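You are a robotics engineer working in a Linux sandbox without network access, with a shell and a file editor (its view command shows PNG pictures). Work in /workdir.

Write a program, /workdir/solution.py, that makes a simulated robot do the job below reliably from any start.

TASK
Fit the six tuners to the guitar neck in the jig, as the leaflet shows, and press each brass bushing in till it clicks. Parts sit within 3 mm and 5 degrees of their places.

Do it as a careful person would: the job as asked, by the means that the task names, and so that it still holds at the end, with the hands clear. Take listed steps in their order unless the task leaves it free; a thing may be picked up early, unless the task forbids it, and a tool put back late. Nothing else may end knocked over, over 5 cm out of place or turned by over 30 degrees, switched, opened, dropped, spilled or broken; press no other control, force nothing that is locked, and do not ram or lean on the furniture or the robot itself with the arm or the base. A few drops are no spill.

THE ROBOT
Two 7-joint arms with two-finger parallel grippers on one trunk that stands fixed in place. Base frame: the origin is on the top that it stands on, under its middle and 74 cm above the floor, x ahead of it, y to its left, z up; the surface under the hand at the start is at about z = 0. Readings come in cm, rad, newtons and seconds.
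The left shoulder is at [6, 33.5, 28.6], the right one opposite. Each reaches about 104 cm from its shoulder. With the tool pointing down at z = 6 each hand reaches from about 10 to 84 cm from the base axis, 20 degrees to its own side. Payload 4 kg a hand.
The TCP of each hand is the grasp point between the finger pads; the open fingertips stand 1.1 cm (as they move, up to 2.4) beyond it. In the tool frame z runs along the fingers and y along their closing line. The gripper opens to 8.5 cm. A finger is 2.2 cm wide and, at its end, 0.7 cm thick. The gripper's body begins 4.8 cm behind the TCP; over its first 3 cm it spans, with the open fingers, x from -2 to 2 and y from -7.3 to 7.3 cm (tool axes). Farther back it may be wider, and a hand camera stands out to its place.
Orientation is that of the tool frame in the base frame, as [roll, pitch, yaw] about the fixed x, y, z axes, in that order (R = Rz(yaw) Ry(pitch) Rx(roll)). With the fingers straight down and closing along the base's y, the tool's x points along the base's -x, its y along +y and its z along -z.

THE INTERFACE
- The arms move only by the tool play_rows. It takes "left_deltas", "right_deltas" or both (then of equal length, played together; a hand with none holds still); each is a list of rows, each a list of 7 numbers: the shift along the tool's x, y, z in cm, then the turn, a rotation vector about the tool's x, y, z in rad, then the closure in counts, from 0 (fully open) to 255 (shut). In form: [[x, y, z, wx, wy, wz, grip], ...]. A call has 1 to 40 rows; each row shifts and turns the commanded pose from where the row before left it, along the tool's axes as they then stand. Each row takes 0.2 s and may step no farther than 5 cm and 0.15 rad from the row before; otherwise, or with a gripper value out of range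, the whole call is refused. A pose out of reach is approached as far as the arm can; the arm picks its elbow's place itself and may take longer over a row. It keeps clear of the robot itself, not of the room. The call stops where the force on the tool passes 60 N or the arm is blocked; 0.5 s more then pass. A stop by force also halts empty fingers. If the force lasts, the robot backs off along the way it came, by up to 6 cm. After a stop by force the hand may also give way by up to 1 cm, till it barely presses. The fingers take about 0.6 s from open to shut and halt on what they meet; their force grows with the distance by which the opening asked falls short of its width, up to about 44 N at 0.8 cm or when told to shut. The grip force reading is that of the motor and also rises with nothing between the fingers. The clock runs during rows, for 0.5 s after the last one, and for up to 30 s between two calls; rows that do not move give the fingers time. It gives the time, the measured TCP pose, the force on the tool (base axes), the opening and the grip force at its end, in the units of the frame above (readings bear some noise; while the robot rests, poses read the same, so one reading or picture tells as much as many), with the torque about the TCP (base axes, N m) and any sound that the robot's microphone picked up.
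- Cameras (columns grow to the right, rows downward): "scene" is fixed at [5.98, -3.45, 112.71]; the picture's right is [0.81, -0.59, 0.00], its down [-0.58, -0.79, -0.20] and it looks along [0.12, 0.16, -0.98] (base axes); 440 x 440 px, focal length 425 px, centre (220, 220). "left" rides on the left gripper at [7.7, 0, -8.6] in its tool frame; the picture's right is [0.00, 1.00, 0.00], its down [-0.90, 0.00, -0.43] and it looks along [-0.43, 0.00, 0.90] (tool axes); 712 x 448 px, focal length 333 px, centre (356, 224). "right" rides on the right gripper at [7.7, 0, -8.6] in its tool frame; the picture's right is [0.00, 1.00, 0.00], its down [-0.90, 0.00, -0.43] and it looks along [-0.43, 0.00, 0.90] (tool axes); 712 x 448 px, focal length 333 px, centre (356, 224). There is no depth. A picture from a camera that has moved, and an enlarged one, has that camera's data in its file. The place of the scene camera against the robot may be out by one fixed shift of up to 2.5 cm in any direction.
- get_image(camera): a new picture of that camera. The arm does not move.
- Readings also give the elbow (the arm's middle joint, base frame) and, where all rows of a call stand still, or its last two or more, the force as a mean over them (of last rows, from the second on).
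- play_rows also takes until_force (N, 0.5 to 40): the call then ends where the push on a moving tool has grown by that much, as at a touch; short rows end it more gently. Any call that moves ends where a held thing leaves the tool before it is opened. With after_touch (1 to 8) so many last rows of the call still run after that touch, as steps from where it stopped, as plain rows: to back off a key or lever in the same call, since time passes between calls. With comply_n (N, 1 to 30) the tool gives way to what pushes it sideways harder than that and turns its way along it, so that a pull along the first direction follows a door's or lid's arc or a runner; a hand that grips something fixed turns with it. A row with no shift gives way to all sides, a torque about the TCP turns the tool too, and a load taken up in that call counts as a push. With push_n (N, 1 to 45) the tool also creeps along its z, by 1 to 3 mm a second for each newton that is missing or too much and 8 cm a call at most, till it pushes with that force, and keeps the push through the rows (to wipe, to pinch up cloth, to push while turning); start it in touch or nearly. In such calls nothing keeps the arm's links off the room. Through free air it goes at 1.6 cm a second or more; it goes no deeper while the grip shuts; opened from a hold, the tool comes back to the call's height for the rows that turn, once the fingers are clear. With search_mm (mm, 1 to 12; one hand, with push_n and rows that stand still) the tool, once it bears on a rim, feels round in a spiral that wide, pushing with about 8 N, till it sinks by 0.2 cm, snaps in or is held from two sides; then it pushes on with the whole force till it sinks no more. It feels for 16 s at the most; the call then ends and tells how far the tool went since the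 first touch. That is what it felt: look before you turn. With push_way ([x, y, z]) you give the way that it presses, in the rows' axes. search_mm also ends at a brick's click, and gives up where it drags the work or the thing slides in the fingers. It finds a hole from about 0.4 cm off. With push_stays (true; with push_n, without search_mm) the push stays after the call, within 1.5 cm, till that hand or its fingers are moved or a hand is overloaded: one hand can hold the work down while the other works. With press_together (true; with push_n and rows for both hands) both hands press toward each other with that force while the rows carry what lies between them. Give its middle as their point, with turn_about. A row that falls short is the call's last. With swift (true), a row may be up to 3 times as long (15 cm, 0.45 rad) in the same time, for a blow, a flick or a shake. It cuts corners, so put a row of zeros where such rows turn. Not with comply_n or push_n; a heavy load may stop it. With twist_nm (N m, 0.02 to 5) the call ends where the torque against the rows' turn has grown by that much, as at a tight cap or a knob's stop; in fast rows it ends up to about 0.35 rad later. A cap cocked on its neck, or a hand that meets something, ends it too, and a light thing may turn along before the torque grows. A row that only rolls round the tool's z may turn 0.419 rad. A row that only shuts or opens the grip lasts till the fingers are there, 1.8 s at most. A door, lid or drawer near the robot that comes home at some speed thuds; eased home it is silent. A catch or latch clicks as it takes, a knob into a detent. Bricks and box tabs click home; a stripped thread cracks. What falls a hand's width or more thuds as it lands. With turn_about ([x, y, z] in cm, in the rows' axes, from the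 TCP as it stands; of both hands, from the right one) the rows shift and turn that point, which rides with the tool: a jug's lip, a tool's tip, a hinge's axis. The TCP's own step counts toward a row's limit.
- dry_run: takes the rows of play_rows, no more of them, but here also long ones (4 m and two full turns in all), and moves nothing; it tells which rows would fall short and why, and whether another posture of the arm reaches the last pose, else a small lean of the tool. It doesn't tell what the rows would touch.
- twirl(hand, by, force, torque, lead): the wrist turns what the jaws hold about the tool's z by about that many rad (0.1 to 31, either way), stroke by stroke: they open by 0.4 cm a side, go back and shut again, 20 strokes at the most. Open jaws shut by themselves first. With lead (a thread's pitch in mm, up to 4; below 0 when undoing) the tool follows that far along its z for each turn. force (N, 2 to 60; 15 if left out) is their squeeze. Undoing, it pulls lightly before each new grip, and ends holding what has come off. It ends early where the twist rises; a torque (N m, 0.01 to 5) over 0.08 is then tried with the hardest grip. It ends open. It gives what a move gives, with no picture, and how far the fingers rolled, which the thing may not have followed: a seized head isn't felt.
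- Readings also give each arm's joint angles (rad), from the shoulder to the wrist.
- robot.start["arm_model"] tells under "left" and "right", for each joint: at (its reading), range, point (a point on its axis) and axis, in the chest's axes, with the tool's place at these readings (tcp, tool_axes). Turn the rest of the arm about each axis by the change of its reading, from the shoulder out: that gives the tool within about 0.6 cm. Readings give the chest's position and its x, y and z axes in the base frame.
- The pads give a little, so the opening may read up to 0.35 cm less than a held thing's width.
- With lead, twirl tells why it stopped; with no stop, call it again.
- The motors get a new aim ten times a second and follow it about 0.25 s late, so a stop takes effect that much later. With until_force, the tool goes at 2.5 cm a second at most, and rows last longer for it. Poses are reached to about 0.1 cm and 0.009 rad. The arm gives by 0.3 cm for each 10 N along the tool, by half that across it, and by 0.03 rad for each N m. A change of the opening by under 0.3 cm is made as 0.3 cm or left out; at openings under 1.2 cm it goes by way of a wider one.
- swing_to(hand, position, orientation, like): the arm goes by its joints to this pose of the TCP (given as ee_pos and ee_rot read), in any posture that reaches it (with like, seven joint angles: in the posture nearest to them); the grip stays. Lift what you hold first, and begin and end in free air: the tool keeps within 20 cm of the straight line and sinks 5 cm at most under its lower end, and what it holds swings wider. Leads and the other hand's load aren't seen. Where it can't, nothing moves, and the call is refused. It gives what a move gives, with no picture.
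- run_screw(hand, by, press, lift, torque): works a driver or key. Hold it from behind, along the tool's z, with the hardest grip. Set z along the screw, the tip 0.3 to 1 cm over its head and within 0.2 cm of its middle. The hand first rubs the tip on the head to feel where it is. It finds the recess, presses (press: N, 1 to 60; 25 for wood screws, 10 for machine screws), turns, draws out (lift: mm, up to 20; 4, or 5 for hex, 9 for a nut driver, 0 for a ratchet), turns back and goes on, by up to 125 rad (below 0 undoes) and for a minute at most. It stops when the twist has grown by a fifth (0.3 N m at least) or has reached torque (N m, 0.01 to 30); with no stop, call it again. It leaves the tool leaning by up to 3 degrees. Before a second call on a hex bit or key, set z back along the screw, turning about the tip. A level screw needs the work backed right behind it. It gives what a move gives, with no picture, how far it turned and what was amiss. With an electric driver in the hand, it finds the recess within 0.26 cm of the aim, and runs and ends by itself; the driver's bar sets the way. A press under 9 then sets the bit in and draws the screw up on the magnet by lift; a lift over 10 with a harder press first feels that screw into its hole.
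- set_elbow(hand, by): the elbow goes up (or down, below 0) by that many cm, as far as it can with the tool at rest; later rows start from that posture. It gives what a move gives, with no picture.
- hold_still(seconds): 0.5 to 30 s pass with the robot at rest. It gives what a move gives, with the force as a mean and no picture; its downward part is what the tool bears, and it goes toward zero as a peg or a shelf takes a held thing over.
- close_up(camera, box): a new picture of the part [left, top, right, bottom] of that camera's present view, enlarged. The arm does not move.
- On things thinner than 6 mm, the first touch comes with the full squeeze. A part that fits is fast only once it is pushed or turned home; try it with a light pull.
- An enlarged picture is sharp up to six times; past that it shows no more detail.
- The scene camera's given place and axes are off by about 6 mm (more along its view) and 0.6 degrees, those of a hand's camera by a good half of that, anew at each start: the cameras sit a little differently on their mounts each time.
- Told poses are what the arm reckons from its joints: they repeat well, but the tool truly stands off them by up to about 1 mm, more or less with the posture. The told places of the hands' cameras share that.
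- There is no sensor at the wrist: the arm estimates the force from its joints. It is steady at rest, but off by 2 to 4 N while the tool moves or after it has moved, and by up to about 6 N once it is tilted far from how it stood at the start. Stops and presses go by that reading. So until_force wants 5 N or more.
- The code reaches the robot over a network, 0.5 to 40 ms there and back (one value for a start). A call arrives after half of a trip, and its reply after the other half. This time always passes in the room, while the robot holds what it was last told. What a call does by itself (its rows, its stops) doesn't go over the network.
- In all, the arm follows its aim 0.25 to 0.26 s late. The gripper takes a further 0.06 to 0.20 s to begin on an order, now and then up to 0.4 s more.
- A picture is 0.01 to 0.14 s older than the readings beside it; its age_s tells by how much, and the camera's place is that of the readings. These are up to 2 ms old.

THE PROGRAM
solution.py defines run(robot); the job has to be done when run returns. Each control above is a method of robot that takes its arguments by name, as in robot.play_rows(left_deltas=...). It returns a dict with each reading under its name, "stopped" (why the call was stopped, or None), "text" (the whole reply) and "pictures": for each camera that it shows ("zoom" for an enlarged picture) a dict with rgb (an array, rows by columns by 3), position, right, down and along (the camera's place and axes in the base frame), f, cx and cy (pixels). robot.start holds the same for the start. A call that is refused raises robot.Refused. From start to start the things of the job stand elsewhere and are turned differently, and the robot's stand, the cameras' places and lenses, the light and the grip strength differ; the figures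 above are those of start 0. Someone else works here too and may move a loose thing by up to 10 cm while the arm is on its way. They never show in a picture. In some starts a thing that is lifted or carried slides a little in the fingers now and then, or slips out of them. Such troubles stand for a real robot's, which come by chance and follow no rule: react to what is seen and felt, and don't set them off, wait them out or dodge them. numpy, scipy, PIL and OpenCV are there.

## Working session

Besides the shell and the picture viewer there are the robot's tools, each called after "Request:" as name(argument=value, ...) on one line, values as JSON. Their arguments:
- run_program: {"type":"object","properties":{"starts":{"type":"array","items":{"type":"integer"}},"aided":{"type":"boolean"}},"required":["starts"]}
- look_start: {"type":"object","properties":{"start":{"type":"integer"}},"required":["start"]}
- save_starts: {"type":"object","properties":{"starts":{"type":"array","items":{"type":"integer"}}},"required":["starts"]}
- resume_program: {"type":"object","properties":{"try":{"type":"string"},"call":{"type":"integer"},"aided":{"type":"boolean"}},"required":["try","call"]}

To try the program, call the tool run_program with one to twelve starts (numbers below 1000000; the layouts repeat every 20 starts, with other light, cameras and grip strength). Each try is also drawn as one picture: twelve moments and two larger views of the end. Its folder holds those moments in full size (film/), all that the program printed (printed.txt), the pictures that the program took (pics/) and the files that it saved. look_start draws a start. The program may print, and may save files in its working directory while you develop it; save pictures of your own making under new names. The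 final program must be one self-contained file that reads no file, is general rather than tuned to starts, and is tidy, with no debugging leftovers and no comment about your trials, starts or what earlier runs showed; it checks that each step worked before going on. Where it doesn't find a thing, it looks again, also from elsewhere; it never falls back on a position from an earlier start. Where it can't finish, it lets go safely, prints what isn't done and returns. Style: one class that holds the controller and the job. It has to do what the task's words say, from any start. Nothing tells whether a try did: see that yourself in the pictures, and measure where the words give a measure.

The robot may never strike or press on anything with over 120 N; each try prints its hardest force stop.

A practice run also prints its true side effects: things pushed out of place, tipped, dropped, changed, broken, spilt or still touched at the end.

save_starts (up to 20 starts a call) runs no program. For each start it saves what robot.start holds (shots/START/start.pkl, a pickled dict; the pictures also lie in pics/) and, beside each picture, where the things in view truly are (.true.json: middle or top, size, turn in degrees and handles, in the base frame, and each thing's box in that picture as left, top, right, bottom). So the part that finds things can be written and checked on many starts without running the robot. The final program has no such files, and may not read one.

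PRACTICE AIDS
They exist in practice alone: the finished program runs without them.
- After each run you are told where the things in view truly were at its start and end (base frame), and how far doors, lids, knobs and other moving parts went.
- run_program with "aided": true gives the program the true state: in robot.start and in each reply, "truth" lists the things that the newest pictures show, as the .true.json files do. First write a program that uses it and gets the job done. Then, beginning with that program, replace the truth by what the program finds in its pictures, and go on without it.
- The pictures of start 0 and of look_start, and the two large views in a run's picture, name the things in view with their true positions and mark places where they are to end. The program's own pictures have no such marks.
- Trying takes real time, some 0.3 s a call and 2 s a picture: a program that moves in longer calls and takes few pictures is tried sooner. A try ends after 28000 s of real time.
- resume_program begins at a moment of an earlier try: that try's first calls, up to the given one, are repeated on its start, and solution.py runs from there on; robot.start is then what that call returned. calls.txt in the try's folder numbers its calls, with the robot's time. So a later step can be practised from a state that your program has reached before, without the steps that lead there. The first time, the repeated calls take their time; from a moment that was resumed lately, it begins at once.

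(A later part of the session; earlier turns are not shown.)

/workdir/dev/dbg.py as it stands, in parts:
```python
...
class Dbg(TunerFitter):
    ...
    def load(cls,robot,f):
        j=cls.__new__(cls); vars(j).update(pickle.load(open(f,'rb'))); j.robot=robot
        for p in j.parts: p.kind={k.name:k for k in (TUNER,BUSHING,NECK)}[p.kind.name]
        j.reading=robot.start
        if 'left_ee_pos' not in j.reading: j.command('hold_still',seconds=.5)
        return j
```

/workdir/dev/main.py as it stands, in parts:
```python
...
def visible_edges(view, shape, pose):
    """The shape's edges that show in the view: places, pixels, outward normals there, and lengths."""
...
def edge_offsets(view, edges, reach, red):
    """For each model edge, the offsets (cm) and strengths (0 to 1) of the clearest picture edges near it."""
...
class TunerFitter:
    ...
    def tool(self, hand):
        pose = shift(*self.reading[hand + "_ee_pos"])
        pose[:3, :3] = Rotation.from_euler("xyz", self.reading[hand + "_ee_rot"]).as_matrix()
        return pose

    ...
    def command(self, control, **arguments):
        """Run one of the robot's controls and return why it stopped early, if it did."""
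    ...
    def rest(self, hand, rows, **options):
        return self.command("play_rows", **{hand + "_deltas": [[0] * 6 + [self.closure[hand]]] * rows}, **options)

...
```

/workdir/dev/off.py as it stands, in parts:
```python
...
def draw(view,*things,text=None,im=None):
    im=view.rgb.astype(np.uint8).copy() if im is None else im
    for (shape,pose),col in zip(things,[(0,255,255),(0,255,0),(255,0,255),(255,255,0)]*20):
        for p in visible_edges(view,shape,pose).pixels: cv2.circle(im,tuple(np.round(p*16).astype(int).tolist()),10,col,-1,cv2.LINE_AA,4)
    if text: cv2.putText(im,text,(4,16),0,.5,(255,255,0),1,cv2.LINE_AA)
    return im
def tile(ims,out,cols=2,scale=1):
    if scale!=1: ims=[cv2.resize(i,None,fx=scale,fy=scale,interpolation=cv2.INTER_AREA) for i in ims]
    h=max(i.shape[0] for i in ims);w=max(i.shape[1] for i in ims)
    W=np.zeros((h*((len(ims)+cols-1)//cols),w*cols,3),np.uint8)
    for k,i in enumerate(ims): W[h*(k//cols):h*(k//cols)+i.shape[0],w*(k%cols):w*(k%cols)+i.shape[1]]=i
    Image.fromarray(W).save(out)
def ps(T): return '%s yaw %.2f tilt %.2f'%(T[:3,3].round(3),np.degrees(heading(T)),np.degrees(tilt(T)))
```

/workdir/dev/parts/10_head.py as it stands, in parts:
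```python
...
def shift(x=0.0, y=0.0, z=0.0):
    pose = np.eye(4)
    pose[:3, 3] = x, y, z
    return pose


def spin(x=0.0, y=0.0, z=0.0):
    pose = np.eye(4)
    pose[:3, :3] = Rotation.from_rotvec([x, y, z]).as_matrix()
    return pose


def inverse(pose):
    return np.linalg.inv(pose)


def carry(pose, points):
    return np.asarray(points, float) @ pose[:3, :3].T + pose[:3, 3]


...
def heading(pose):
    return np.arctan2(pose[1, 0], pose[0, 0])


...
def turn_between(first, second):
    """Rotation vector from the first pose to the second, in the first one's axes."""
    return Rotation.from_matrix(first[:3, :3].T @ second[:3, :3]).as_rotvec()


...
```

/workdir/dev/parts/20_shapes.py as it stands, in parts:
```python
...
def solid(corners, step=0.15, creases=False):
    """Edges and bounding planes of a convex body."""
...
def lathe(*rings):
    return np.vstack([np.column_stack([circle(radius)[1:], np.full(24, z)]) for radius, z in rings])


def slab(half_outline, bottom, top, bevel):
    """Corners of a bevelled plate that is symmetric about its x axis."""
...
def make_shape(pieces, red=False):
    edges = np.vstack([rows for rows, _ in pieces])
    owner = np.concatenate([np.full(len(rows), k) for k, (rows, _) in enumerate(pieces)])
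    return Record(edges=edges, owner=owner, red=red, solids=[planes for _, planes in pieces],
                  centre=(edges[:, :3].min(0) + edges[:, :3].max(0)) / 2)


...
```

```bash
cd /workdir; cut -c1-150 runs/012_start0/printed.txt | sed 's/stopped in row \(.\).*/stop \1/' | head -100; cat dev/sheet.py
```

```text
plan right 1.39 [0.38 0.1  4.35] y15.0 t15.0 [ 1.34  0.94 -0.02  1.07  0.14  0.89 -0.45] [ 1.01  0.89 -0.02  1.11 -0.17  1.35  2.43]
  0 hover [24.94 36.28  0.13] y-138.8 t0.5 0.8
  1 near [24.94 36.28  0.15] y-138.7 t0.8 0.78
grip 0.56 41.7 [0.03 0.02 0.05] y-0.1 t0.3
  held [ 0.02 -0.05  0.06] y-0.7 t3.5 0.79
  2 over [30.   17.06  8.29] y-0.8 t3.5 | [32.18 21.03  0.  ] y90.2 t0.2 0.8
  off [0.02 0.06 6.1 ] y-1.0 t3.6
  held [-0.02  0.01 -0.01] y0.1 t1.2 0.92
  3 over [29.99 16.89  3.2 ] y0.5 t1.1 | [32.18 21.01  0.01] y90.1 t0.4 0.81
  off [-0.  -0.1  1. ] y0.3 t1.4
  held [ 0.02 -0.01 -0.02] y-0.1 t0.6 0.9
  4 over [30.02 17.04  3.22] y-0.0 t0.3 | [32.21 20.99 -0.01] y90.2 t0.4 0.81
  off [-0.01  0.07  1.04] y-0.2 t0.6
  held [ 0.02 -0.03 -0.01] y-0.1 t0.5 0.92
  5 over [30.   16.91  3.11] y-0.1 t0.8 | [32.22 21.   -0.03] y90.2 t0.4 0.8
  off [-0.02 -0.07  0.95] y-0.3 t0.8
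  down stop 5
  6 final [29.95 16.97  2.2 ] y2.0 t2.8 | [32.17 21.01  0.  ] y90.2 t0.4 0.46
  final [-0.03 -0.03 -0.01] y1.8 t2.5
real 34.120508909225464 sim 92.5
plan left 0.93 [-0.  -0.   4.4] y15.0 t0.0 [-0.2   0.36  0.05  2.21 -0.03  0.57  0.8 ] [ 0.52  0.22  0.07  2.33 -0.03  0.59  2.46]
  7 hover [36.91 40.43  0.05] y135.4 t1.0 0.65
  8 near [36.9  40.42  0.13] y135.5 t1.3 0.68
grip 0.56 41.6 [-0.07  0.05 -0.02] y0.2 t0.1
  held [ 0.02  0.1  -0.08] y0.5 t2.3 0.8
  9 over [30.14 21.12  8.07] y1.0 t2.6 | [32.1  21.08 -0.02] y90.1 t0.2 0.73
  off [0.08 0.03 5.9 ] y0.9 t2.6
  held [ 0.03 -0.07 -0.04] y-1.1 t5.3 0.79
  10 over [30.11 20.99  3.19] y-1.2 t5.6 | [32.11 21.08 -0.04] y90.1 t0.2 0.72
  off [ 0.01 -0.1   1.03] y-1.3 t5.5
  held [ 0.    0.12 -0.02] y1.3 t3.0 0.79
  11 over [30.11 21.15  3.12] y1.2 t2.5 | [32.12 21.07 -0.02] y90.1 t0.1 0.76
  off [0.01 0.08 0.95] y1.0 t2.5
  held [ 0.   -0.11  0.01] y-1.4 t2.8 0.76
  12 over [30.01 20.98  3.14] y-1.2 t2.6 | [32.14 21.08 -0.03] y90.2 t0.2 0.74
  off [-0.1  -0.1   0.98] y-1.3 t2.4
  down stop 6
  13 final [30.12 21.05  2.21] y-0.2 t1.1 | [32.11 21.06 -0.02] y90.1 t0.1 0.63
  final [ 0.03 -0.01  0.03] y-0.3 t1.0
real 31.69301676750183 sim 132.0
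plan left 1.27 [-0.  -0.   4.4] y30.0 t0.0 [ 0.05  0.36  0.05  2.22 -0.03  0.56  0.02] [ 0.38  0.2   0.08  2.36 -0.03  0.58  2.34]
  14 hover [37.43 32.4   0.14] y150.2 t0.9 0.62
  15 near [37.47 32.4   0.22] y150.2 t1.3 0.65
grip 0.6 41.9 [-0.01 -0.    0.02] y0.1 t0.2
  held [ 0.03  0.01 -0.12] y-0.9 t2.9 0.69
  16 over [30.38 25.02  8.06] y-1.0 t2.8 | [32.13 21.05 -0.01] y90.2 t0.3 0.71
  off [ 0.14 -0.02  5.87] y-1.2 t2.6
  held [ 0.02 -0.02 -0.08] y-0.4 t3.8 0.73
  17 over [30.23 24.95  3.13] y0.1 t4.0 | [32.11 21.05 -0.03] y90.0 t0.4 0.72
  off [-0.05 -0.12  0.99] y0.1 t3.5
  held [ 0.03 -0.01 -0.04] y-0.2 t0.4 0.72
  18 over [30.31 25.11  3.07] y-0.2 t0.8 | [32.11 21.05 -0.01] y90.0 t0.4 0.71
  off [0.02 0.05 0.91] y-0.3 t0.4
  held [0.   0.   0.02] y-0.0 t0.9 0.75
  19 over [30.29 25.1   3.19] y-0.2 t1.2 | [32.11 21.03 -0.02] y90.1 t0.5 0.71
  off [0.   0.04 1.05] y-0.3 t0.8
  down stop 4
  20 final [30.38 25.05  2.19] y0.2 t0.7 | [32.15 21.02  0.01] y90.0 t0.6 0.64
  final [0.06 0.01 0.02] y0.2 t0.5
real 28.33768343925476 sim 167.4
plan left 0.94 [-0.   0.   4.4] y-30.0 t0.0 [-0.05  0.53  0.03  1.88 -0.02  0.73 -1.32] [ 0.55  0.32  0.05  2.16 -0.03  0.66  0.04]
  21 hover [48.2  35.84  0.14] y-69.2 t0.7 0.7
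  22 near [48.22 35.86  0.2 ] y-69.1 t1.0 0.71
grip 0.6 41.5 [0.03 0.02 0.01] y0.0 t0.2
  held [ 0.06  0.06 -0.06] y1.3 t1.8 0.71
  23 over [34.31 16.98  8.15] y-178.9 t1.6 | [32.12 21.03  0.03] y90.2 t0.5 0.7
  off [0.11 0.04 5.94] y0.9 t1.1
  held [ 0.03 -0.02 -0.05] y0.3 t5.0 0.69
  24 over [34.3  17.    3.17] y-179.4 t5.0 | [32.13 21.06 -0.01] y90.2 t0.2 0.74
  off [0.06 0.06 1.  ] y0.4 t5.2
  held [-0.02 -0.01 -0.03] y-0.4 t1.2 0.65
  25 over [34.41 17.13  3.11] y179.7 t1.3 | [32.15 21.04 -0.01] y90.2 t0.2 0.71
  off [-0.02 -0.09  0.93] y-0.5 t1.2
  held [ 0.07  0.   -0.02] y0.9 t0.8 0.68
  26 over [34.32 17.08  3.16] y-178.9 t1.1 | [32.13 21.04  0.01] y90.2 t0.2 0.72
  off [ 0.05 -0.05  0.97] y1.0 t1.0
  down stop 5
  27 final [34.3  16.85  2.41] y-174.4 t10.0 | [32.09 21.05  0.01] y90.2 t0.6 0.54
  final [0.05 0.2  0.24] y5.3 t9.7
real 26.8520724773407 sim 202.3
plan left 0.63 [-0.   0.   4.4] y0.0 t0.0 [-0.47  0.52  0.03  1.91 -0.03  0.71  1.93] [ 0.44  0.29  0.06  2.22 -0.03  0.63 -0.37]
  28 hover [42.5  52.57  0.17] y99.1 t0.8 0.67
  29 near [42.49 52.57  0.2 ] y99.0 t1.1 0.71
grip 0.6 42.0 [ 0.04  0.03 -0.06] y-0.1 t0.3
  held [ 0.08  0.06 -0.09] y0.9 t2.5 0.74
  30 over [34.08 21.02  8.02] y-179.1 t2.2 | [32.13 21.06  0.01] y90.2 t0.2 0.67
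  off [0.08 0.02 5.82] y0.7 t2.4
  held [-0.02  0.    0.  ] y-0.1 t1.9 0.86
  31 over [34.14 21.03  3.27] y179.8 t1.9 | [32.17 21.05  0.  ] y90.2 t0.3 0.74
  off [0.07 0.01 1.08] y-0.3 t1.7
  held [-0.    0.01  0.05] y0.4 t1.5 0.82
  32 over [34.34 21.06  3.23] y-179.3 t1.9 | [32.15 21.03 -0.01] y90.1 t0.4 0.75
  off [-0.16 -0.04  1.04] y0.6 t1.5
  held [ 0.   -0.04 -0.04] y-0.4 t0.4 0.84
  33 over [34.06 21.09  3.15] y179.7 t0.8 | [32.14 21.06 -0.02] y90.1 t0.4 0.74
  off [ 0.11 -0.05  0.98] y-0.4 t0.5
  down stop 4
  34 final [34.07 21.07  2.35] y-178.8 t5.6 | [32.15 21.05 -0.01] y90.2 t0.3 0.41
  final [ 0.11 -0.02  0.16] y1.0 t5.7
real 25.150687217712402 sim 234.9
import sys
from PIL import Image,ImageDraw
def sheet(files,out,cols=2,scale=1.0):
    ims=[Image.open(f).convert('RGB') for f in files]
    w=int(max(i.width for i in ims)*scale);h=int(max(i.height for i in ims)*scale)
    W=Image.new('RGB',(w*cols,h*((len(ims)+cols-1)//cols)))
    for k,i in enumerate(ims):
        if scale!=1: i=i.resize((int(i.width*scale),int(i.height*scale)),Image.LANCZOS)
        ImageDraw.Draw(i).text((3,3),'/'.join(files[k].split('/')[-3:]),fill=(255,255,0))
        W.paste(i,(w*(k%cols),h*(k//cols)))
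    W.save(out)
if __name__=='__main__':
    sheet(sys.argv[4:],sys.argv[1],int(sys.argv[2]),float(sys.argv[3]))
```

```bash
cd /workdir; d=runs/012_start0; python dev/sheet.py pics/a.png 2 1 $d/o001.jpg $d/o003.jpg $d/o006.jpg $d/o010.jpg $d/o015.jpg $d/o026.jpg $d/o027.jpg $d/o034.jpg
```

```text
(no output)
```

View /workdir/pics/a.png

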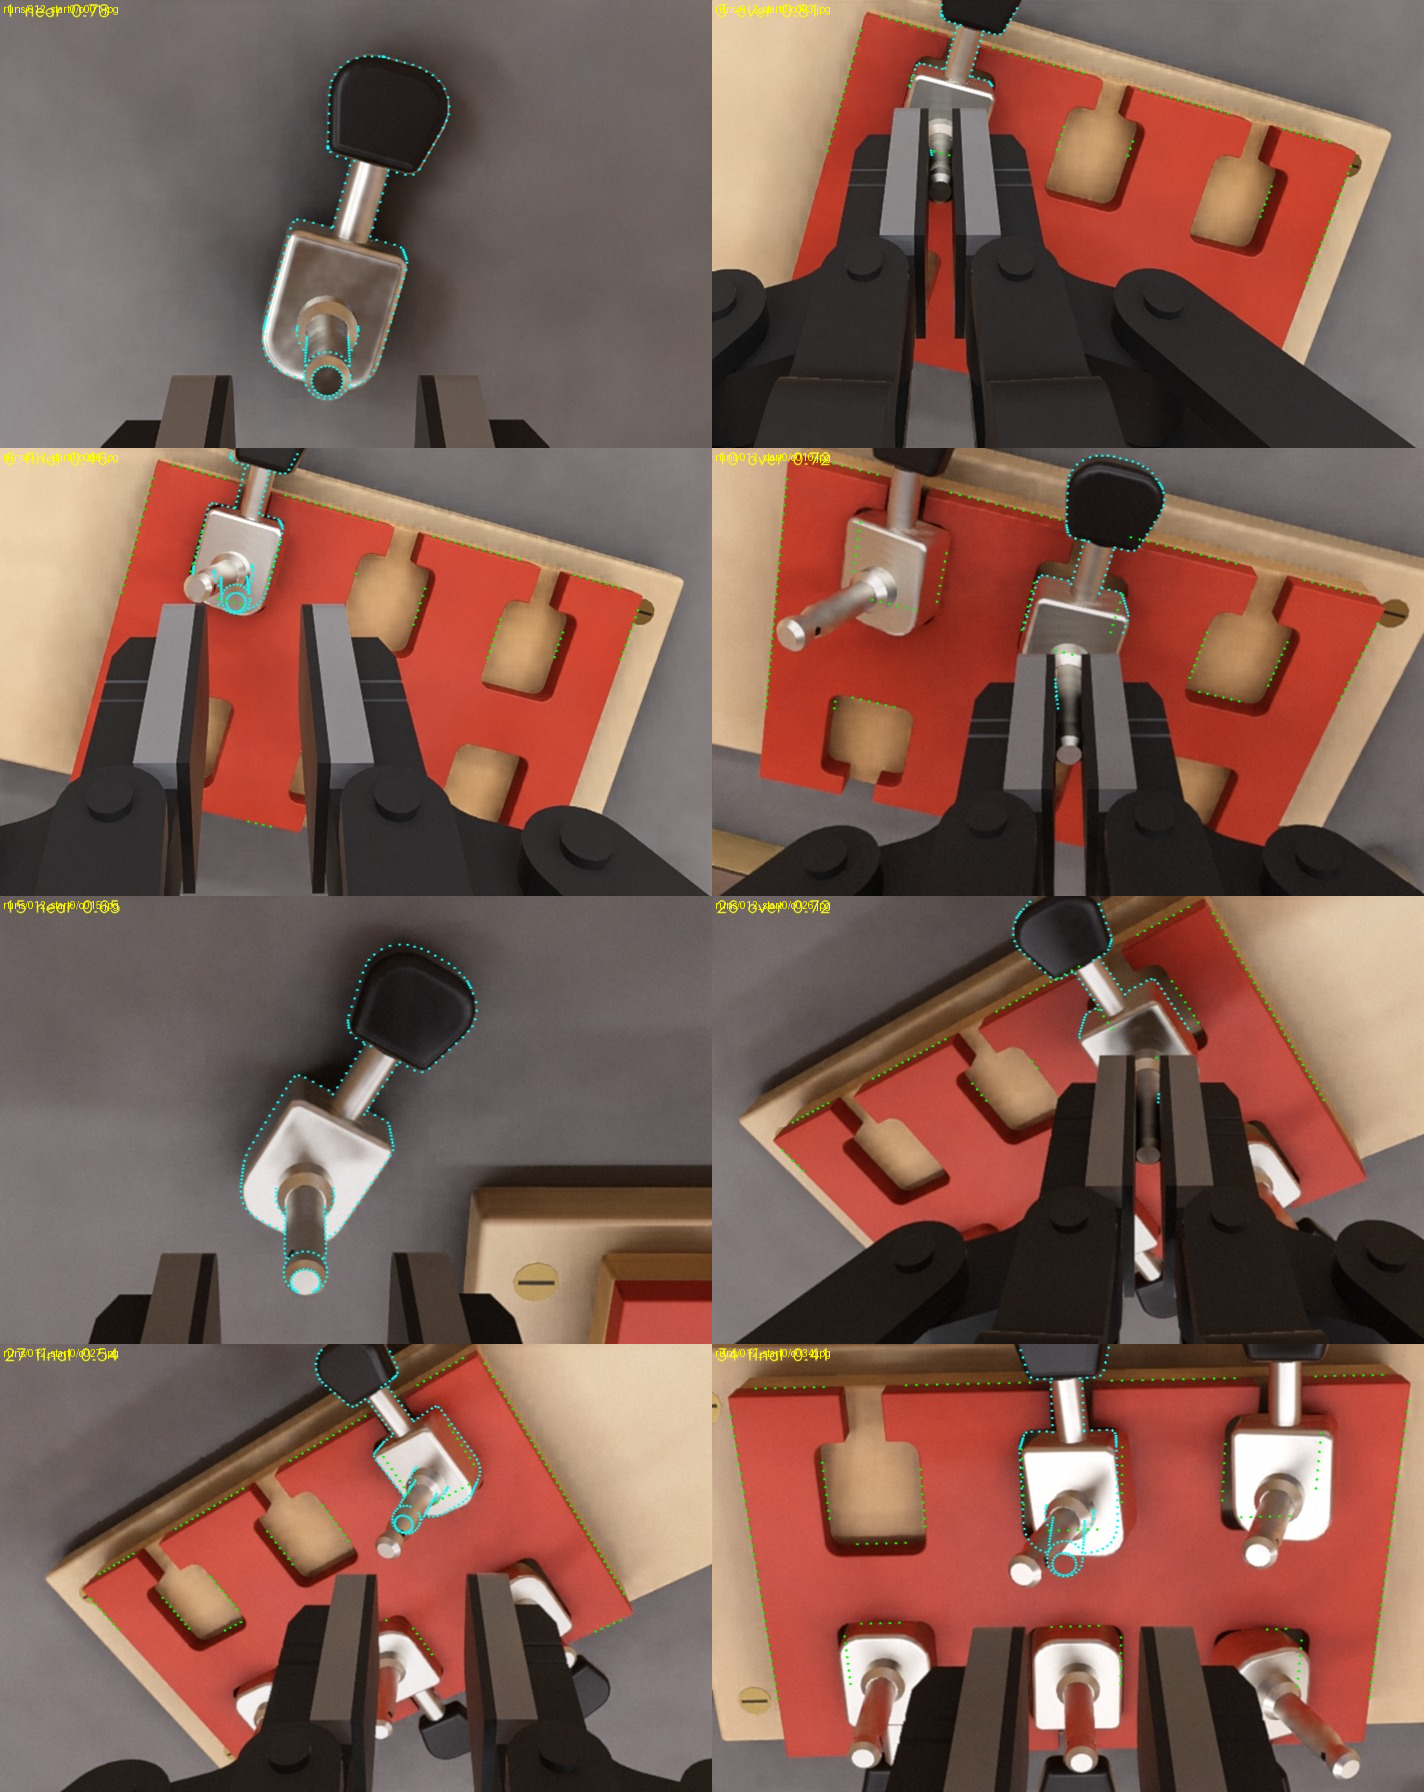

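```bash
cd /workdir; grep down runs/012_start0/printed.txt | sed 's/stopped in row \(.\).*got/stop \1/'; grep -n "" runs/012_start0/calls.txt | sed -n '22,60p' | cut -d: -f2 | tr '\n' ';'; cat > solution.py <<'E'
import sys
sys.path.insert(0,'/workdir/dev')
from dbg import *
def run(robot):
    s=pickle.load(open('/workdir/shots/0/start.pkl','rb'))
    class R: start=s
    j=Dbg(R); j.robot=robot
    j.command('hold_still',seconds=.5)
    h='left'
    T0=j.tool(h); C=np.eye(4)
    def show(tag): 
        E=inverse(T0@C)@j.tool(h); print(tag,(E[:3,3]*10).round(1),(turn_between(np.eye(4),E)*1000).round(0),end=' | ')
    def mv(d,n=1,**o):
        nonlocal C
        j.command('play_rows',left_deltas=[list(np.array(d,float)/n)+[0]]*n,**o)
        C=C@shift(*d[:3])@spin(*d[3:]); show(str(d)); j.rest(h,1); show(''); j.command('hold_still',seconds=2); show(''); print()
    for d in ([0,.1,0],[0,.1,0],[0,-.1,0],[0,-.1,0],[0,.05,0],[0,.03,0],[0,-.05,0],[.1,0,0],[-.1,0,0],[0,0,.5],[0,0,.5],[0,0,-1],[0,1,0],[0,-1,0]): mv(d+[0,0,0])
    mv([0,0,0,.02,0,0]);mv([0,0,0,-.02,0,0])
    mv([0,0,3,0,0,0],2);mv([0,0,-3,0,0,0],2);mv([0,0,1,0,0,0],5,until_force=6);mv([0,0,1,0,0,0],5,until_force=6)
E
```

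```text
  down stop 5 [0.02 0.07 0.6 ] y0.0 t0.0
  down stop 6 [ 0.04  0.02 -0.15] y0.0 t0.1
  down stop 4 [ 0.03 -0.03  0.47] y0.1 t0.1
  down stop 5 [-0.01  0.04  0.47] y-0.0 t0.1
  down stop 4 [-0.02  0.05  0.52] y0.1 t0.1
22 47.4 s hold_still;23 51.8 s swing_to;24 54.6 s swing_to;25 56.0 s play_rows;26 58.5 s swing_to;27 61.2 s swing_to;28 63.8 s swing_to;29 66.3 s swing_to;30 66.3 s close_up;31 67.4 s play_rows;32 68.1 s play_rows;33 68.1 s close_up;34 69.7 s play_rows;35 71.1 s play_rows;36 72.2 s play_rows;37 81.1 s swing_to;38 81.1 s close_up;39 82.5 s play_rows;40 83.2 s play_rows;41 83.3 s close_up;42 84.1 s play_rows;43 84.8 s play_rows;44 84.8 s close_up;45 85.7 s play_rows;46 86.4 s play_rows;47 86.4 s close_up;48 87.2 s play_rows;49 88.0 s play_rows;50 89.5 s play_rows;51 90.6 s play_rows;52 91.7 s play_rows;53 92.5 s play_rows;54 92.5 s close_up;55 96.0 s swing_to;56 98.3 s swing_to;57 101.8 s swing_to;58 103.4 s play_rows;59 107.1 s swing_to;60 107.1 s close_up;
```

Request:
resume_program(try="010_start0", call=21)

```text
start 0: the program ran to its end; ended at 130 s after 61 calls; force stops 0; side effects: none; picture: runs/013_start0/film.png
truly, at the start (base frame, cm): fretted guitar neck middle [44.2, -10.2, 1.4], turned -92.0 degrees; tuner middle [47.7, 37.3, 1.9], turned -159.0 degrees; tuner middle [26.2, 37.3, 1.9], turned 131.0 degrees; tuner middle [38.1, 39.3, 1.9], turned 45.0 degrees; tuner middle [58.3, 26.9, 1.9], turned -90.0 degrees; tuner middle [38.9, 31.6, 1.9], turned 60.0 degrees; tuner middle [42.8, 51.0, 1.9], turned 9.0 degrees; brass bushing middle [53.4, 22.9, 0.6], turned 84.0 degrees; brass bushing middle [26.1, -20.3, 0.6], turned 69.0 degrees; brass bushing middle [26.0, -12.1, 0.7], turned 88.0 degrees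; fret wire carton middle [65.2, 60.0, 4.2], turned -88.0 degrees; nut blanks carton middle [65.2, 42.0, 4.2], turned -93.0 degrees; leaflet middle [66.2, -0.3, 13.3], turned -91.0 degrees
truly, at the end (base frame, cm): fretted guitar neck middle [44.2, -10.2, 1.4], turned -92.0 degrees; tuner middle [47.7, 37.3, 1.9], turned -159.0 degrees; tuner middle [26.2, 37.3, 1.9], turned 131.0 degrees; tuner middle [38.1, 39.3, 1.9], turned 45.0 degrees; tuner middle [58.3, 26.9, 1.9], turned -90.0 degrees; tuner middle [38.9, 31.6, 1.9], turned 60.0 degrees; tuner middle [42.8, 51.0, 1.9], turned 9.0 degrees; leaflet middle [66.2, -0.3, 13.3], turned -91.0 degrees
[0, 0.1, 0, 0, 0, 0] [0.3 0.2 0.1] [-0.  0. -0.] |  [ 0.4  0.2 -0. ] [-0.  0. -0.] |  [ 0.4  0.2 -0. ] [-0.  0. -0.] | 
[0, 0.1, 0, 0, 0, 0] [0.4 0.1 0.1] [-0.  0. -0.] |  [ 0.5  0.  -0. ] [-0.  0. -0.] |  [0.5 0.  0.1] [-0.  0. -0.] | 
[0, -0.1, 0, 0, 0, 0] [0.2 0.1 0.1] [-0.  0. -0.] |  [0.1 0.1 0.3] [-0.  0. -0.] |  [0.2 0.2 0.2] [-0.  0. -0.] | 
[0, -0.1, 0, 0, 0, 0] [ 0.2  0.2 -0.1] [-0.  0. -0.] |  [0.2 0.4 0.1] [-0.  0. -0.] |  [ 0.1  0.3 -0. ] [-0.  0. -0.] | 
[0, 0.05, 0, 0, 0, 0] [0.1 0.8 0.4] [-0.  0. -0.] |  [0.2 0.7 0.3] [-0.  0. -0.] |  [0.1 0.8 0.4] [-0.  0. -0.] | 
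[0, 0.03, 0, 0, 0, 0] [0.2 0.4 0.4] [-0.  0. -0.] |  [0.1 0.5 0.4] [-0.  0. -0.] |  [0.2 0.4 0.4] [-0.  0. -0.] | 
[0, -0.05, 0, 0, 0, 0] [0.2 0.9 0.4] [-0.  0. -0.] |  [0.1 1.  0.4] [-0.  0. -0.] |  [0.1 1.  0.4] [-0.  0. -0.] | 
[0.1, 0, 0, 0, 0, 0] [0.1 0.8 0.2] [-0.  0. -0.] |  [0.1 0.9 0.2] [-0.  0. -0.] |  [0.1 0.9 0.2] [-0.  0. -0.] | 
[-0.1, 0, 0, 0, 0, 0] [0.2 1.  0.3] [-0.  0. -0.] |  [0.4 1.  0.2] [-0.  0. -0.] |  [0.3 1.1 0.2] [-0.  0. -0.] | 
[0, 0, 0.5, 0, 0, 0] [ 0.5  0.7 -0.3] [-0.  0. -0.] |  [ 0.6  0.8 -0.5] [-0.  0. -0.] |  [ 0.6  0.8 -0.5] [-0.  0. -0.] | 
[0, 0, 0.5, 0, 0, 0] [-0.2  0.6  0.3] [-0.  0. -0.] |  [-0.2  0.7  0.1] [-0.  0. -0.] |  [-0.2  0.7  0.1] [-0.  0. -0.] | 
[0, 0, -1, 0, 0, 0] [ 0.1  1.  -0.2] [-0.  1. -0.] |  [-0.1  0.8 -0.1] [-0.  0. -0.] |  [-0.1  0.8 -0.1] [-0.  0. -0.] | 
[0, 1, 0, 0, 0, 0] [-0.2  0.7  0.2] [1. 0. 3.] |  [-0.2  0.4  0.1] [-1. -0.  1.] |  [-0.2  0.4  0.1] [-1. -0.  1.] | 
[0, -1, 0, 0, 0, 0] [-0.5  0.7  0. ] [-1. -0.  1.] |  [-0.4  0.9  0.1] [-1. -0.  1.] |  [-0.4  0.9  0. ] [-1. -0.  1.] | 
[0, 0, 0, 0.02, 0, 0] [ 0.5 -0.2  0.1] [-3. -2.  9.] |  [ 0.6 -0.1  0. ] [-3. -2.  9.] |  [ 0.6 -0.1  0.1] [-3. -2.  9.] | 
[0, 0, 0, -0.02, 0, 0] [ 0.8 -0.2 -0. ] [0. 1. 9.] |  [-0.2  0.2  0.2] [0. 0. 9.] |  [-0.2  0.2  0.2] [0. 0. 9.] | 
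[0, 0, 3, 0, 0, 0] [ 0.4  0.1 -0.3] [0. 0. 9.] |  [ 0.3  0.2 -0.2] [0. 0. 9.] |  [ 0.4  0.1 -0.2] [0. 0. 9.] | 
[0, 0, -3, 0, 0, 0] [ 0.2  0.3 -0. ] [1. 1. 9.] |  [ 0.2  0.3 -0.1] [0. 0. 9.] |  [ 0.2  0.3 -0. ] [0. 0. 9.] | 
[0, 0, 1, 0, 0, 0] [-0.3  0.1 -0.1] [0. 0. 9.] |  [-0.2  0.  -0.3] [0. 0. 9.] |  [-0.1  0.1 -0.3] [0. 0. 9.] | 
[0, 0, 1, 0, 0, 0] [-0.1  0.8  0.1] [0. 0. 9.] |  [ 0.   0.7 -0.1] [0. 0. 9.] |  [ 0.   0.7 -0.1] [0. 0. 9.] |
```

```bash
cd /workdir; cat >> dev/off.py <<'E'
def opk(f):
    w,poses,tag=pickle.load(open(f,'rb')); v=Record(**w); v.rgb=v.rgb.astype(np.float32); v.tone=np.log(v.rgb+20); return v,poses
def gam(v,g=.55): return (255*(v.rgb/255)**g).astype(np.uint8)
E
cd dev; cat > t4.py <<'E'
from off import *
ims=[]
for n in (1,8,15,22,29):
    v,(P,)=opk(f'../runs/012_start0/o{n:03d}.pk'); v0,_=opk(f'../runs/012_start0/o{n-1:03d}.pk')
    P=shift(*P[:2,3])@spin(z=heading(P))
    A,s=fit([v],TUNER.shape,P,(1,.001,.001,.3),.3); B,s2=fit([v],TUNER.shape,P,(1,1,.001,.3),.3); C,s3=fit([v,v0],TUNER.shape,P,(1,1,.001,.3),.3)
    print(ps(A),round(s,2),ps(B),round(s2,2),ps(C),round(s3,2))
    if n in (1,22,29,15):
        im=draw(v,(TUNER.shape,A),im=gam(v)); ims.append(cv2.resize(im[:,180:530],None,fx=2,fy=2,interpolation=cv2.INTER_CUBIC))
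tile(ims,'../pics/a.png',2)
E
python t4.py
```

```text
[24.918 36.284 -0.   ] yaw -139.18 tilt 0.02 0.71 [24.924 36.294  0.104] yaw -139.13 tilt 0.03 0.72 [24.93  36.29   0.128] yaw -139.00 tilt 0.06 0.75
[36.89  40.444  0.   ] yaw 135.19 tilt 0.02 0.64 [36.926 40.429  0.087] yaw 135.18 tilt 0.02 0.65 [36.923 40.437  0.054] yaw 135.18 tilt 0.03 0.62
[37.391 32.375  0.   ] yaw 150.50 tilt 0.01 0.6 [37.47  32.377  0.149] yaw 150.52 tilt 0.02 0.61 [37.445 32.382  0.112] yaw 150.51 tilt 0.05 0.6
[48.195 35.791  0.   ] yaw -69.32 tilt 0.01 0.63 [48.21  35.861  0.161] yaw -69.33 tilt 0.02 0.69 [48.202 35.859  0.147] yaw -69.33 tilt 0.04 0.69
[42.485 52.622  0.   ] yaw 99.03 tilt 0.01 0.64 [42.496 52.558  0.158] yaw 99.03 tilt 0.02 0.68 [42.502 52.558  0.153] yaw 99.04 tilt 0.04 0.67
```

View /workdir/pics/a.png

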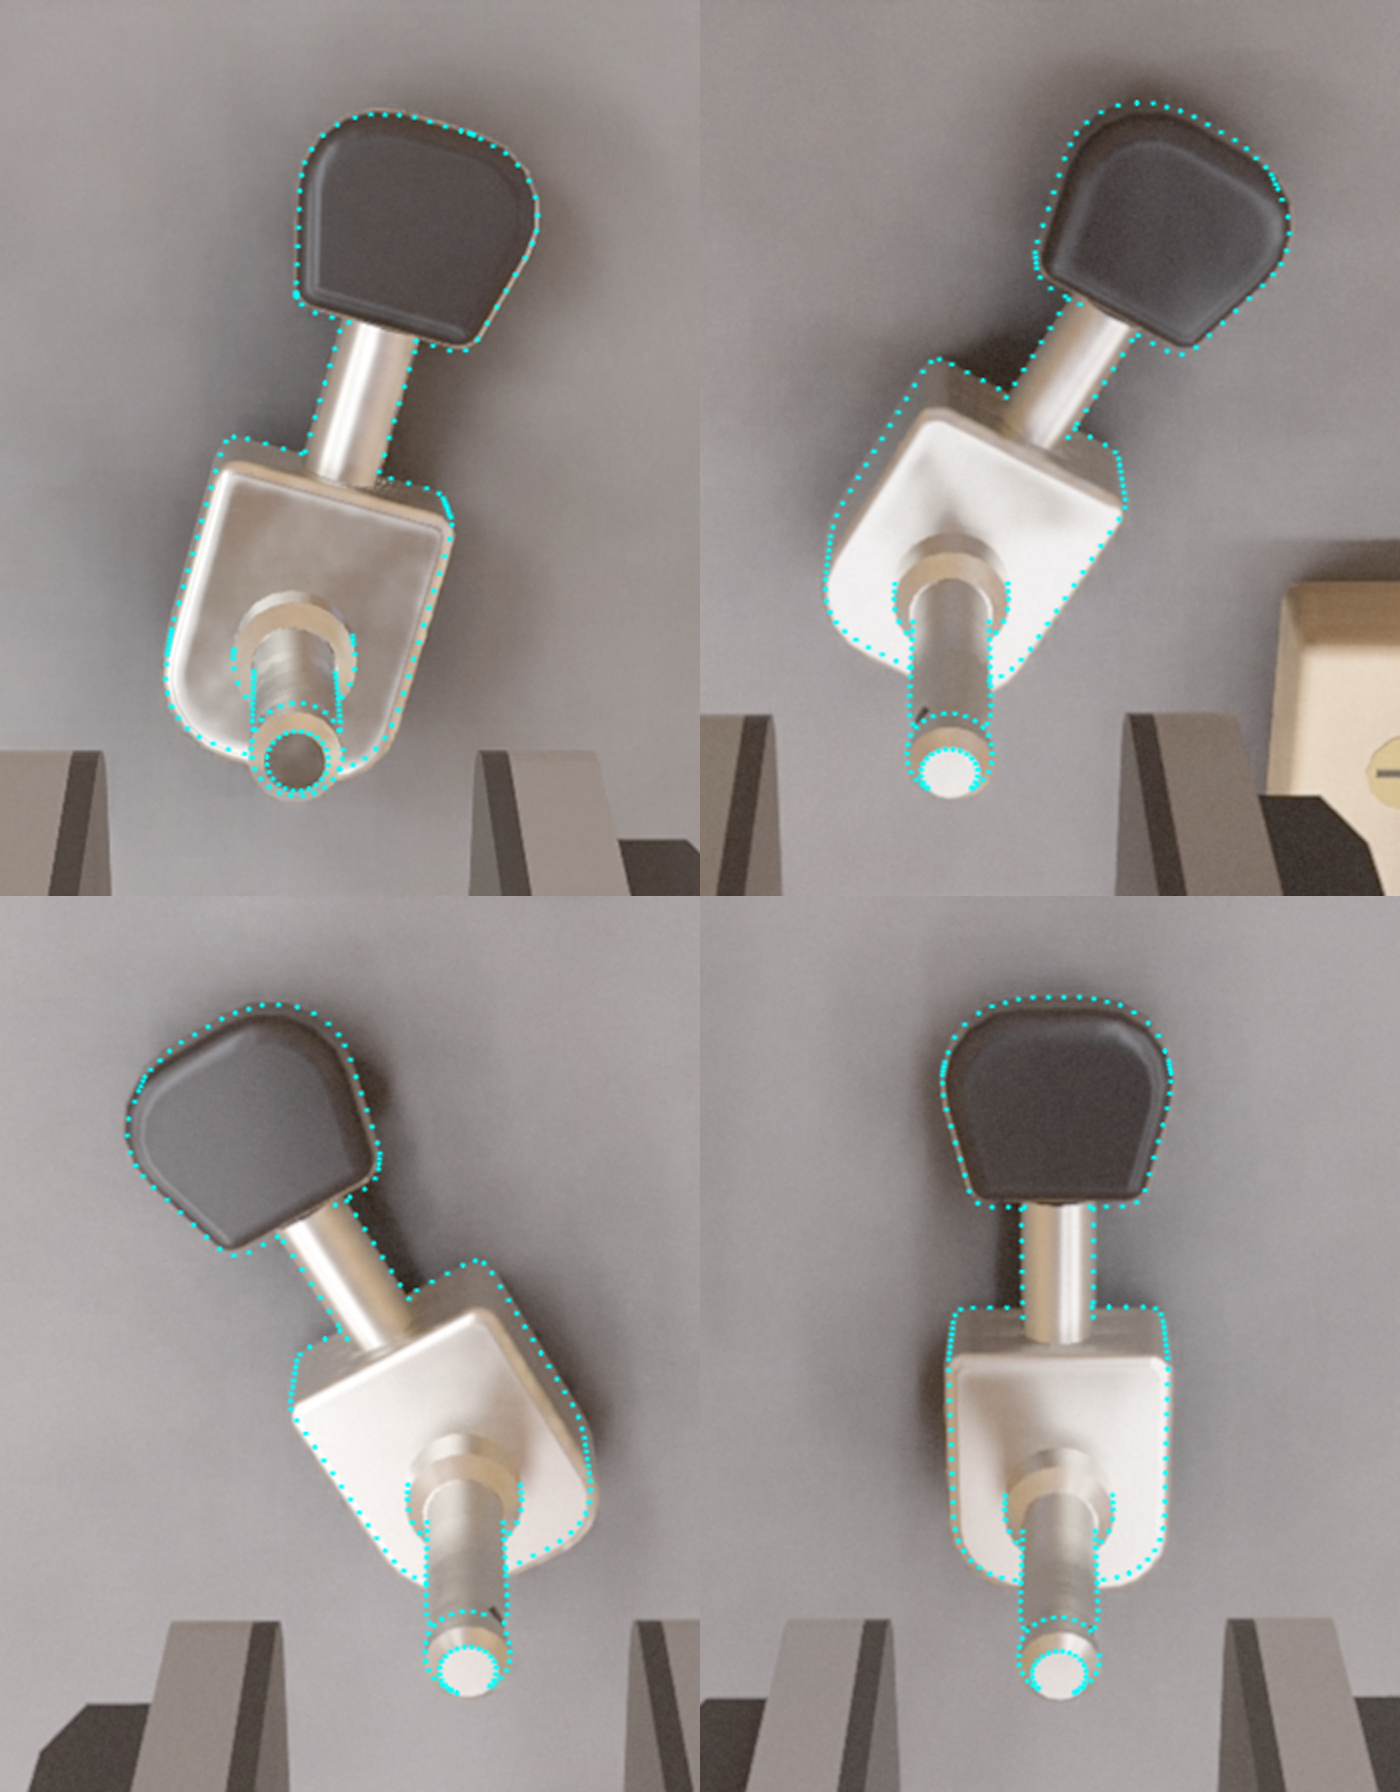

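```bash
cd /workdir/dev; cat > fit_tuner.py <<'E'
from off import *
def corner(cx,cy,r,a0,a1,n=4): 
    a=np.radians(np.linspace(a0,a1,n)); return [(cx+r*np.cos(t),cy+r*np.sin(t)) for t in a]
def build(p):
    body=corner(p['back']+.12,p['w']-.12,.12,180,90,3)+corner(p['front']-p['r'],p['w']-p['r'],p['r'],90,0,5)
    knob=[(p['k0'],p['kw0']-.08),(p['k0']-.07,p['kw0'])]+corner(p['k1']+p['kr'],p['kw1']-p['kr'],p['kr'],80,180,5)
    ring=np.vstack([body,np.array(body)[::-1]*(1,-1)])
    prism=np.vstack([np.column_stack([ring,np.full(len(ring),z)]) for z in (0,p['top'])])
    shaft=carry(shift(z=p['sz'])@spin(y=np.pi/2),lathe((p['sr'],-2.6),(p['sr'],-1.2)))
    return make_shape([solid(prism,creases=True),solid(slab(knob,p['kz']-p['kt'],p['kz']+p['kt'],p['kb'])),solid(shaft),
        solid(lathe((p['cr'],.9),(p['cr'],p['cz']),(.3,p['cz']+.2))),solid(lathe((0.3,1.5),(0.3,3.0))),solid(lathe((0.3,3.5),(0.3,p['pz']-p['pc']),(p['pr'],p['pz'])),creases=True)])
p=dict(back=-1.3,w=.94,front=.95,r=.6,top=.97,k0=-2.5,kw0=.7,k1=-4.08,kw1=.9,kr=.55,kz=.5,kt=.3,kb=.12,sz=.5,sr=.28,cr=.47,cz=1.4,pz=3.8,pc=.17,pr=.19)
data=[]
for n in (0,1,7,8,14,15,21,22,28,29):
    v,(P,)=opk(f'../runs/012_start0/o{n:03d}.pk'); data.append([v,shift(*P[:2,3])@spin(z=heading(P))])
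def score(sh):
    t=0
    for v,P in data:
        e=visible_edges(v,sh,P); o,s=edge_offsets(v,e,.12,False)
        t+=(s*np.exp(-.5*(o/.025)**2)).max(1)@e.lengths/e.lengths.sum()
    return t/len(data)
for it,step in enumerate((.04,.03,.02,.02,.01,.01)):
    sh=build(p)
    for d in data: d[1]=fit([d[0]],sh,d[1],(1,.001,.001,.3),.2)[0]
    best=score(sh)
    for k in p:
        for s in (step,-step):
            q=dict(p); q[k]+=s; sc=score(build(q))
            if sc>best: p,best=q,sc; break
    print(it,round(best,3),{k:round(v,2) for k,v in p.items()})
sh=build(p)
for v,P in data: A,s=fit([v],sh,P,(1,1,.001,.3),.3); print(ps(A),round(s,2))
ims=[cv2.resize(draw(v,(sh,P),im=gam(v))[:,180:530],None,fx=2,fy=2,interpolation=cv2.INTER_CUBIC) for v,P in (data[1],data[7])]
tile(ims,'../pics/a.png',2)
E
time python fit_tuner.py
```

```text
0 0.71 {'back': -1.3, 'w': 0.94, 'front': 0.91, 'r': 0.6, 'top': 1.01, 'k0': -2.54, 'kw0': 0.7, 'k1': -4.08, 'kw1': 0.9, 'kr': 0.59, 'kz': 0.54, 'kt': 0.26, 'kb': 0.12, 'sz': 0.46, 'sr': 0.32, 'cr': 0.47, 'cz': 1.4, 'pz': 3.8, 'pc': 0.13, 'pr': 0.19}
1 0.742 {'back': -1.3, 'w': 0.94, 'front': 0.91, 'r': 0.6, 'top': 1.01, 'k0': -2.54, 'kw0': 0.7, 'k1': -4.08, 'kw1': 0.9, 'kr': 0.59, 'kz': 0.54, 'kt': 0.23, 'kb': 0.12, 'sz': 0.43, 'sr': 0.32, 'cr': 0.47, 'cz': 1.4, 'pz': 3.8, 'pc': 0.1, 'pr': 0.16}
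2 0.754 {'back': -1.3, 'w': 0.94, 'front': 0.91, 'r': 0.6, 'top': 1.01, 'k0': -2.54, 'kw0': 0.7, 'k1': -4.08, 'kw1': 0.9, 'kr': 0.59, 'kz': 0.54, 'kt': 0.23, 'kb': 0.12, 'sz': 0.43, 'sr': 0.3, 'cr': 0.47, 'cz': 1.4, 'pz': 3.82, 'pc': 0.1, 'pr': 0.16}
3 0.755 {'back': -1.3, 'w': 0.94, 'front': 0.91, 'r': 0.62, 'top': 1.01, 'k0': -2.54, 'kw0': 0.7, 'k1': -4.08, 'kw1': 0.9, 'kr': 0.59, 'kz': 0.54, 'kt': 0.23, 'kb': 0.12, 'sz': 0.43, 'sr': 0.3, 'cr': 0.47, 'cz': 1.4, 'pz': 3.82, 'pc': 0.1, 'pr': 0.16}
4 0.775 {'back': -1.29, 'w': 0.94, 'front': 0.92, 'r': 0.62, 'top': 1.0, 'k0': -2.54, 'kw0': 0.7, 'k1': -4.09, 'kw1': 0.91, 'kr': 0.6, 'kz': 0.55, 'kt': 0.22, 'kb': 0.13, 'sz': 0.43, 'sr': 0.31, 'cr': 0.46, 'cz': 1.41, 'pz': 3.81, 'pc': 0.1, 'pr': 0.16}
5 0.781 {'back': -1.29, 'w': 0.94, 'front': 0.93, 'r': 0.62, 'top': 0.99, 'k0': -2.54, 'kw0': 0.7, 'k1': -4.09, 'kw1': 0.91, 'kr': 0.6, 'kz': 0.56, 'kt': 0.21, 'kb': 0.13, 'sz': 0.43, 'sr': 0.31, 'cr': 0.46, 'cz': 1.42, 'pz': 3.81, 'pc': 0.1, 'pr': 0.16}
[24.944 36.283  0.041] yaw -138.85 tilt 0.20 0.85
[24.927 36.291  0.054] yaw -139.12 tilt 0.09 0.82
[36.898 40.468 -0.091] yaw 134.67 tilt 0.07 0.77
[36.885 40.464 -0.032] yaw 134.53 tilt 0.10 0.78
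[37.383 32.378 -0.048] yaw 150.13 tilt 0.06 0.74
[37.385 32.37  -0.03 ] yaw 149.97 tilt 0.05 0.76
[48.185 35.805  0.005] yaw -68.73 tilt 0.04 0.83
[48.201 35.797  0.03 ] yaw -68.68 tilt 0.04 0.82
[42.497 52.637 -0.049] yaw 98.75 tilt 0.05 0.81
[42.486 52.644 -0.016] yaw 98.77 tilt 0.03 0.82
real	0m12.855s
user	0m12.858s
sys	0m0.117s
```

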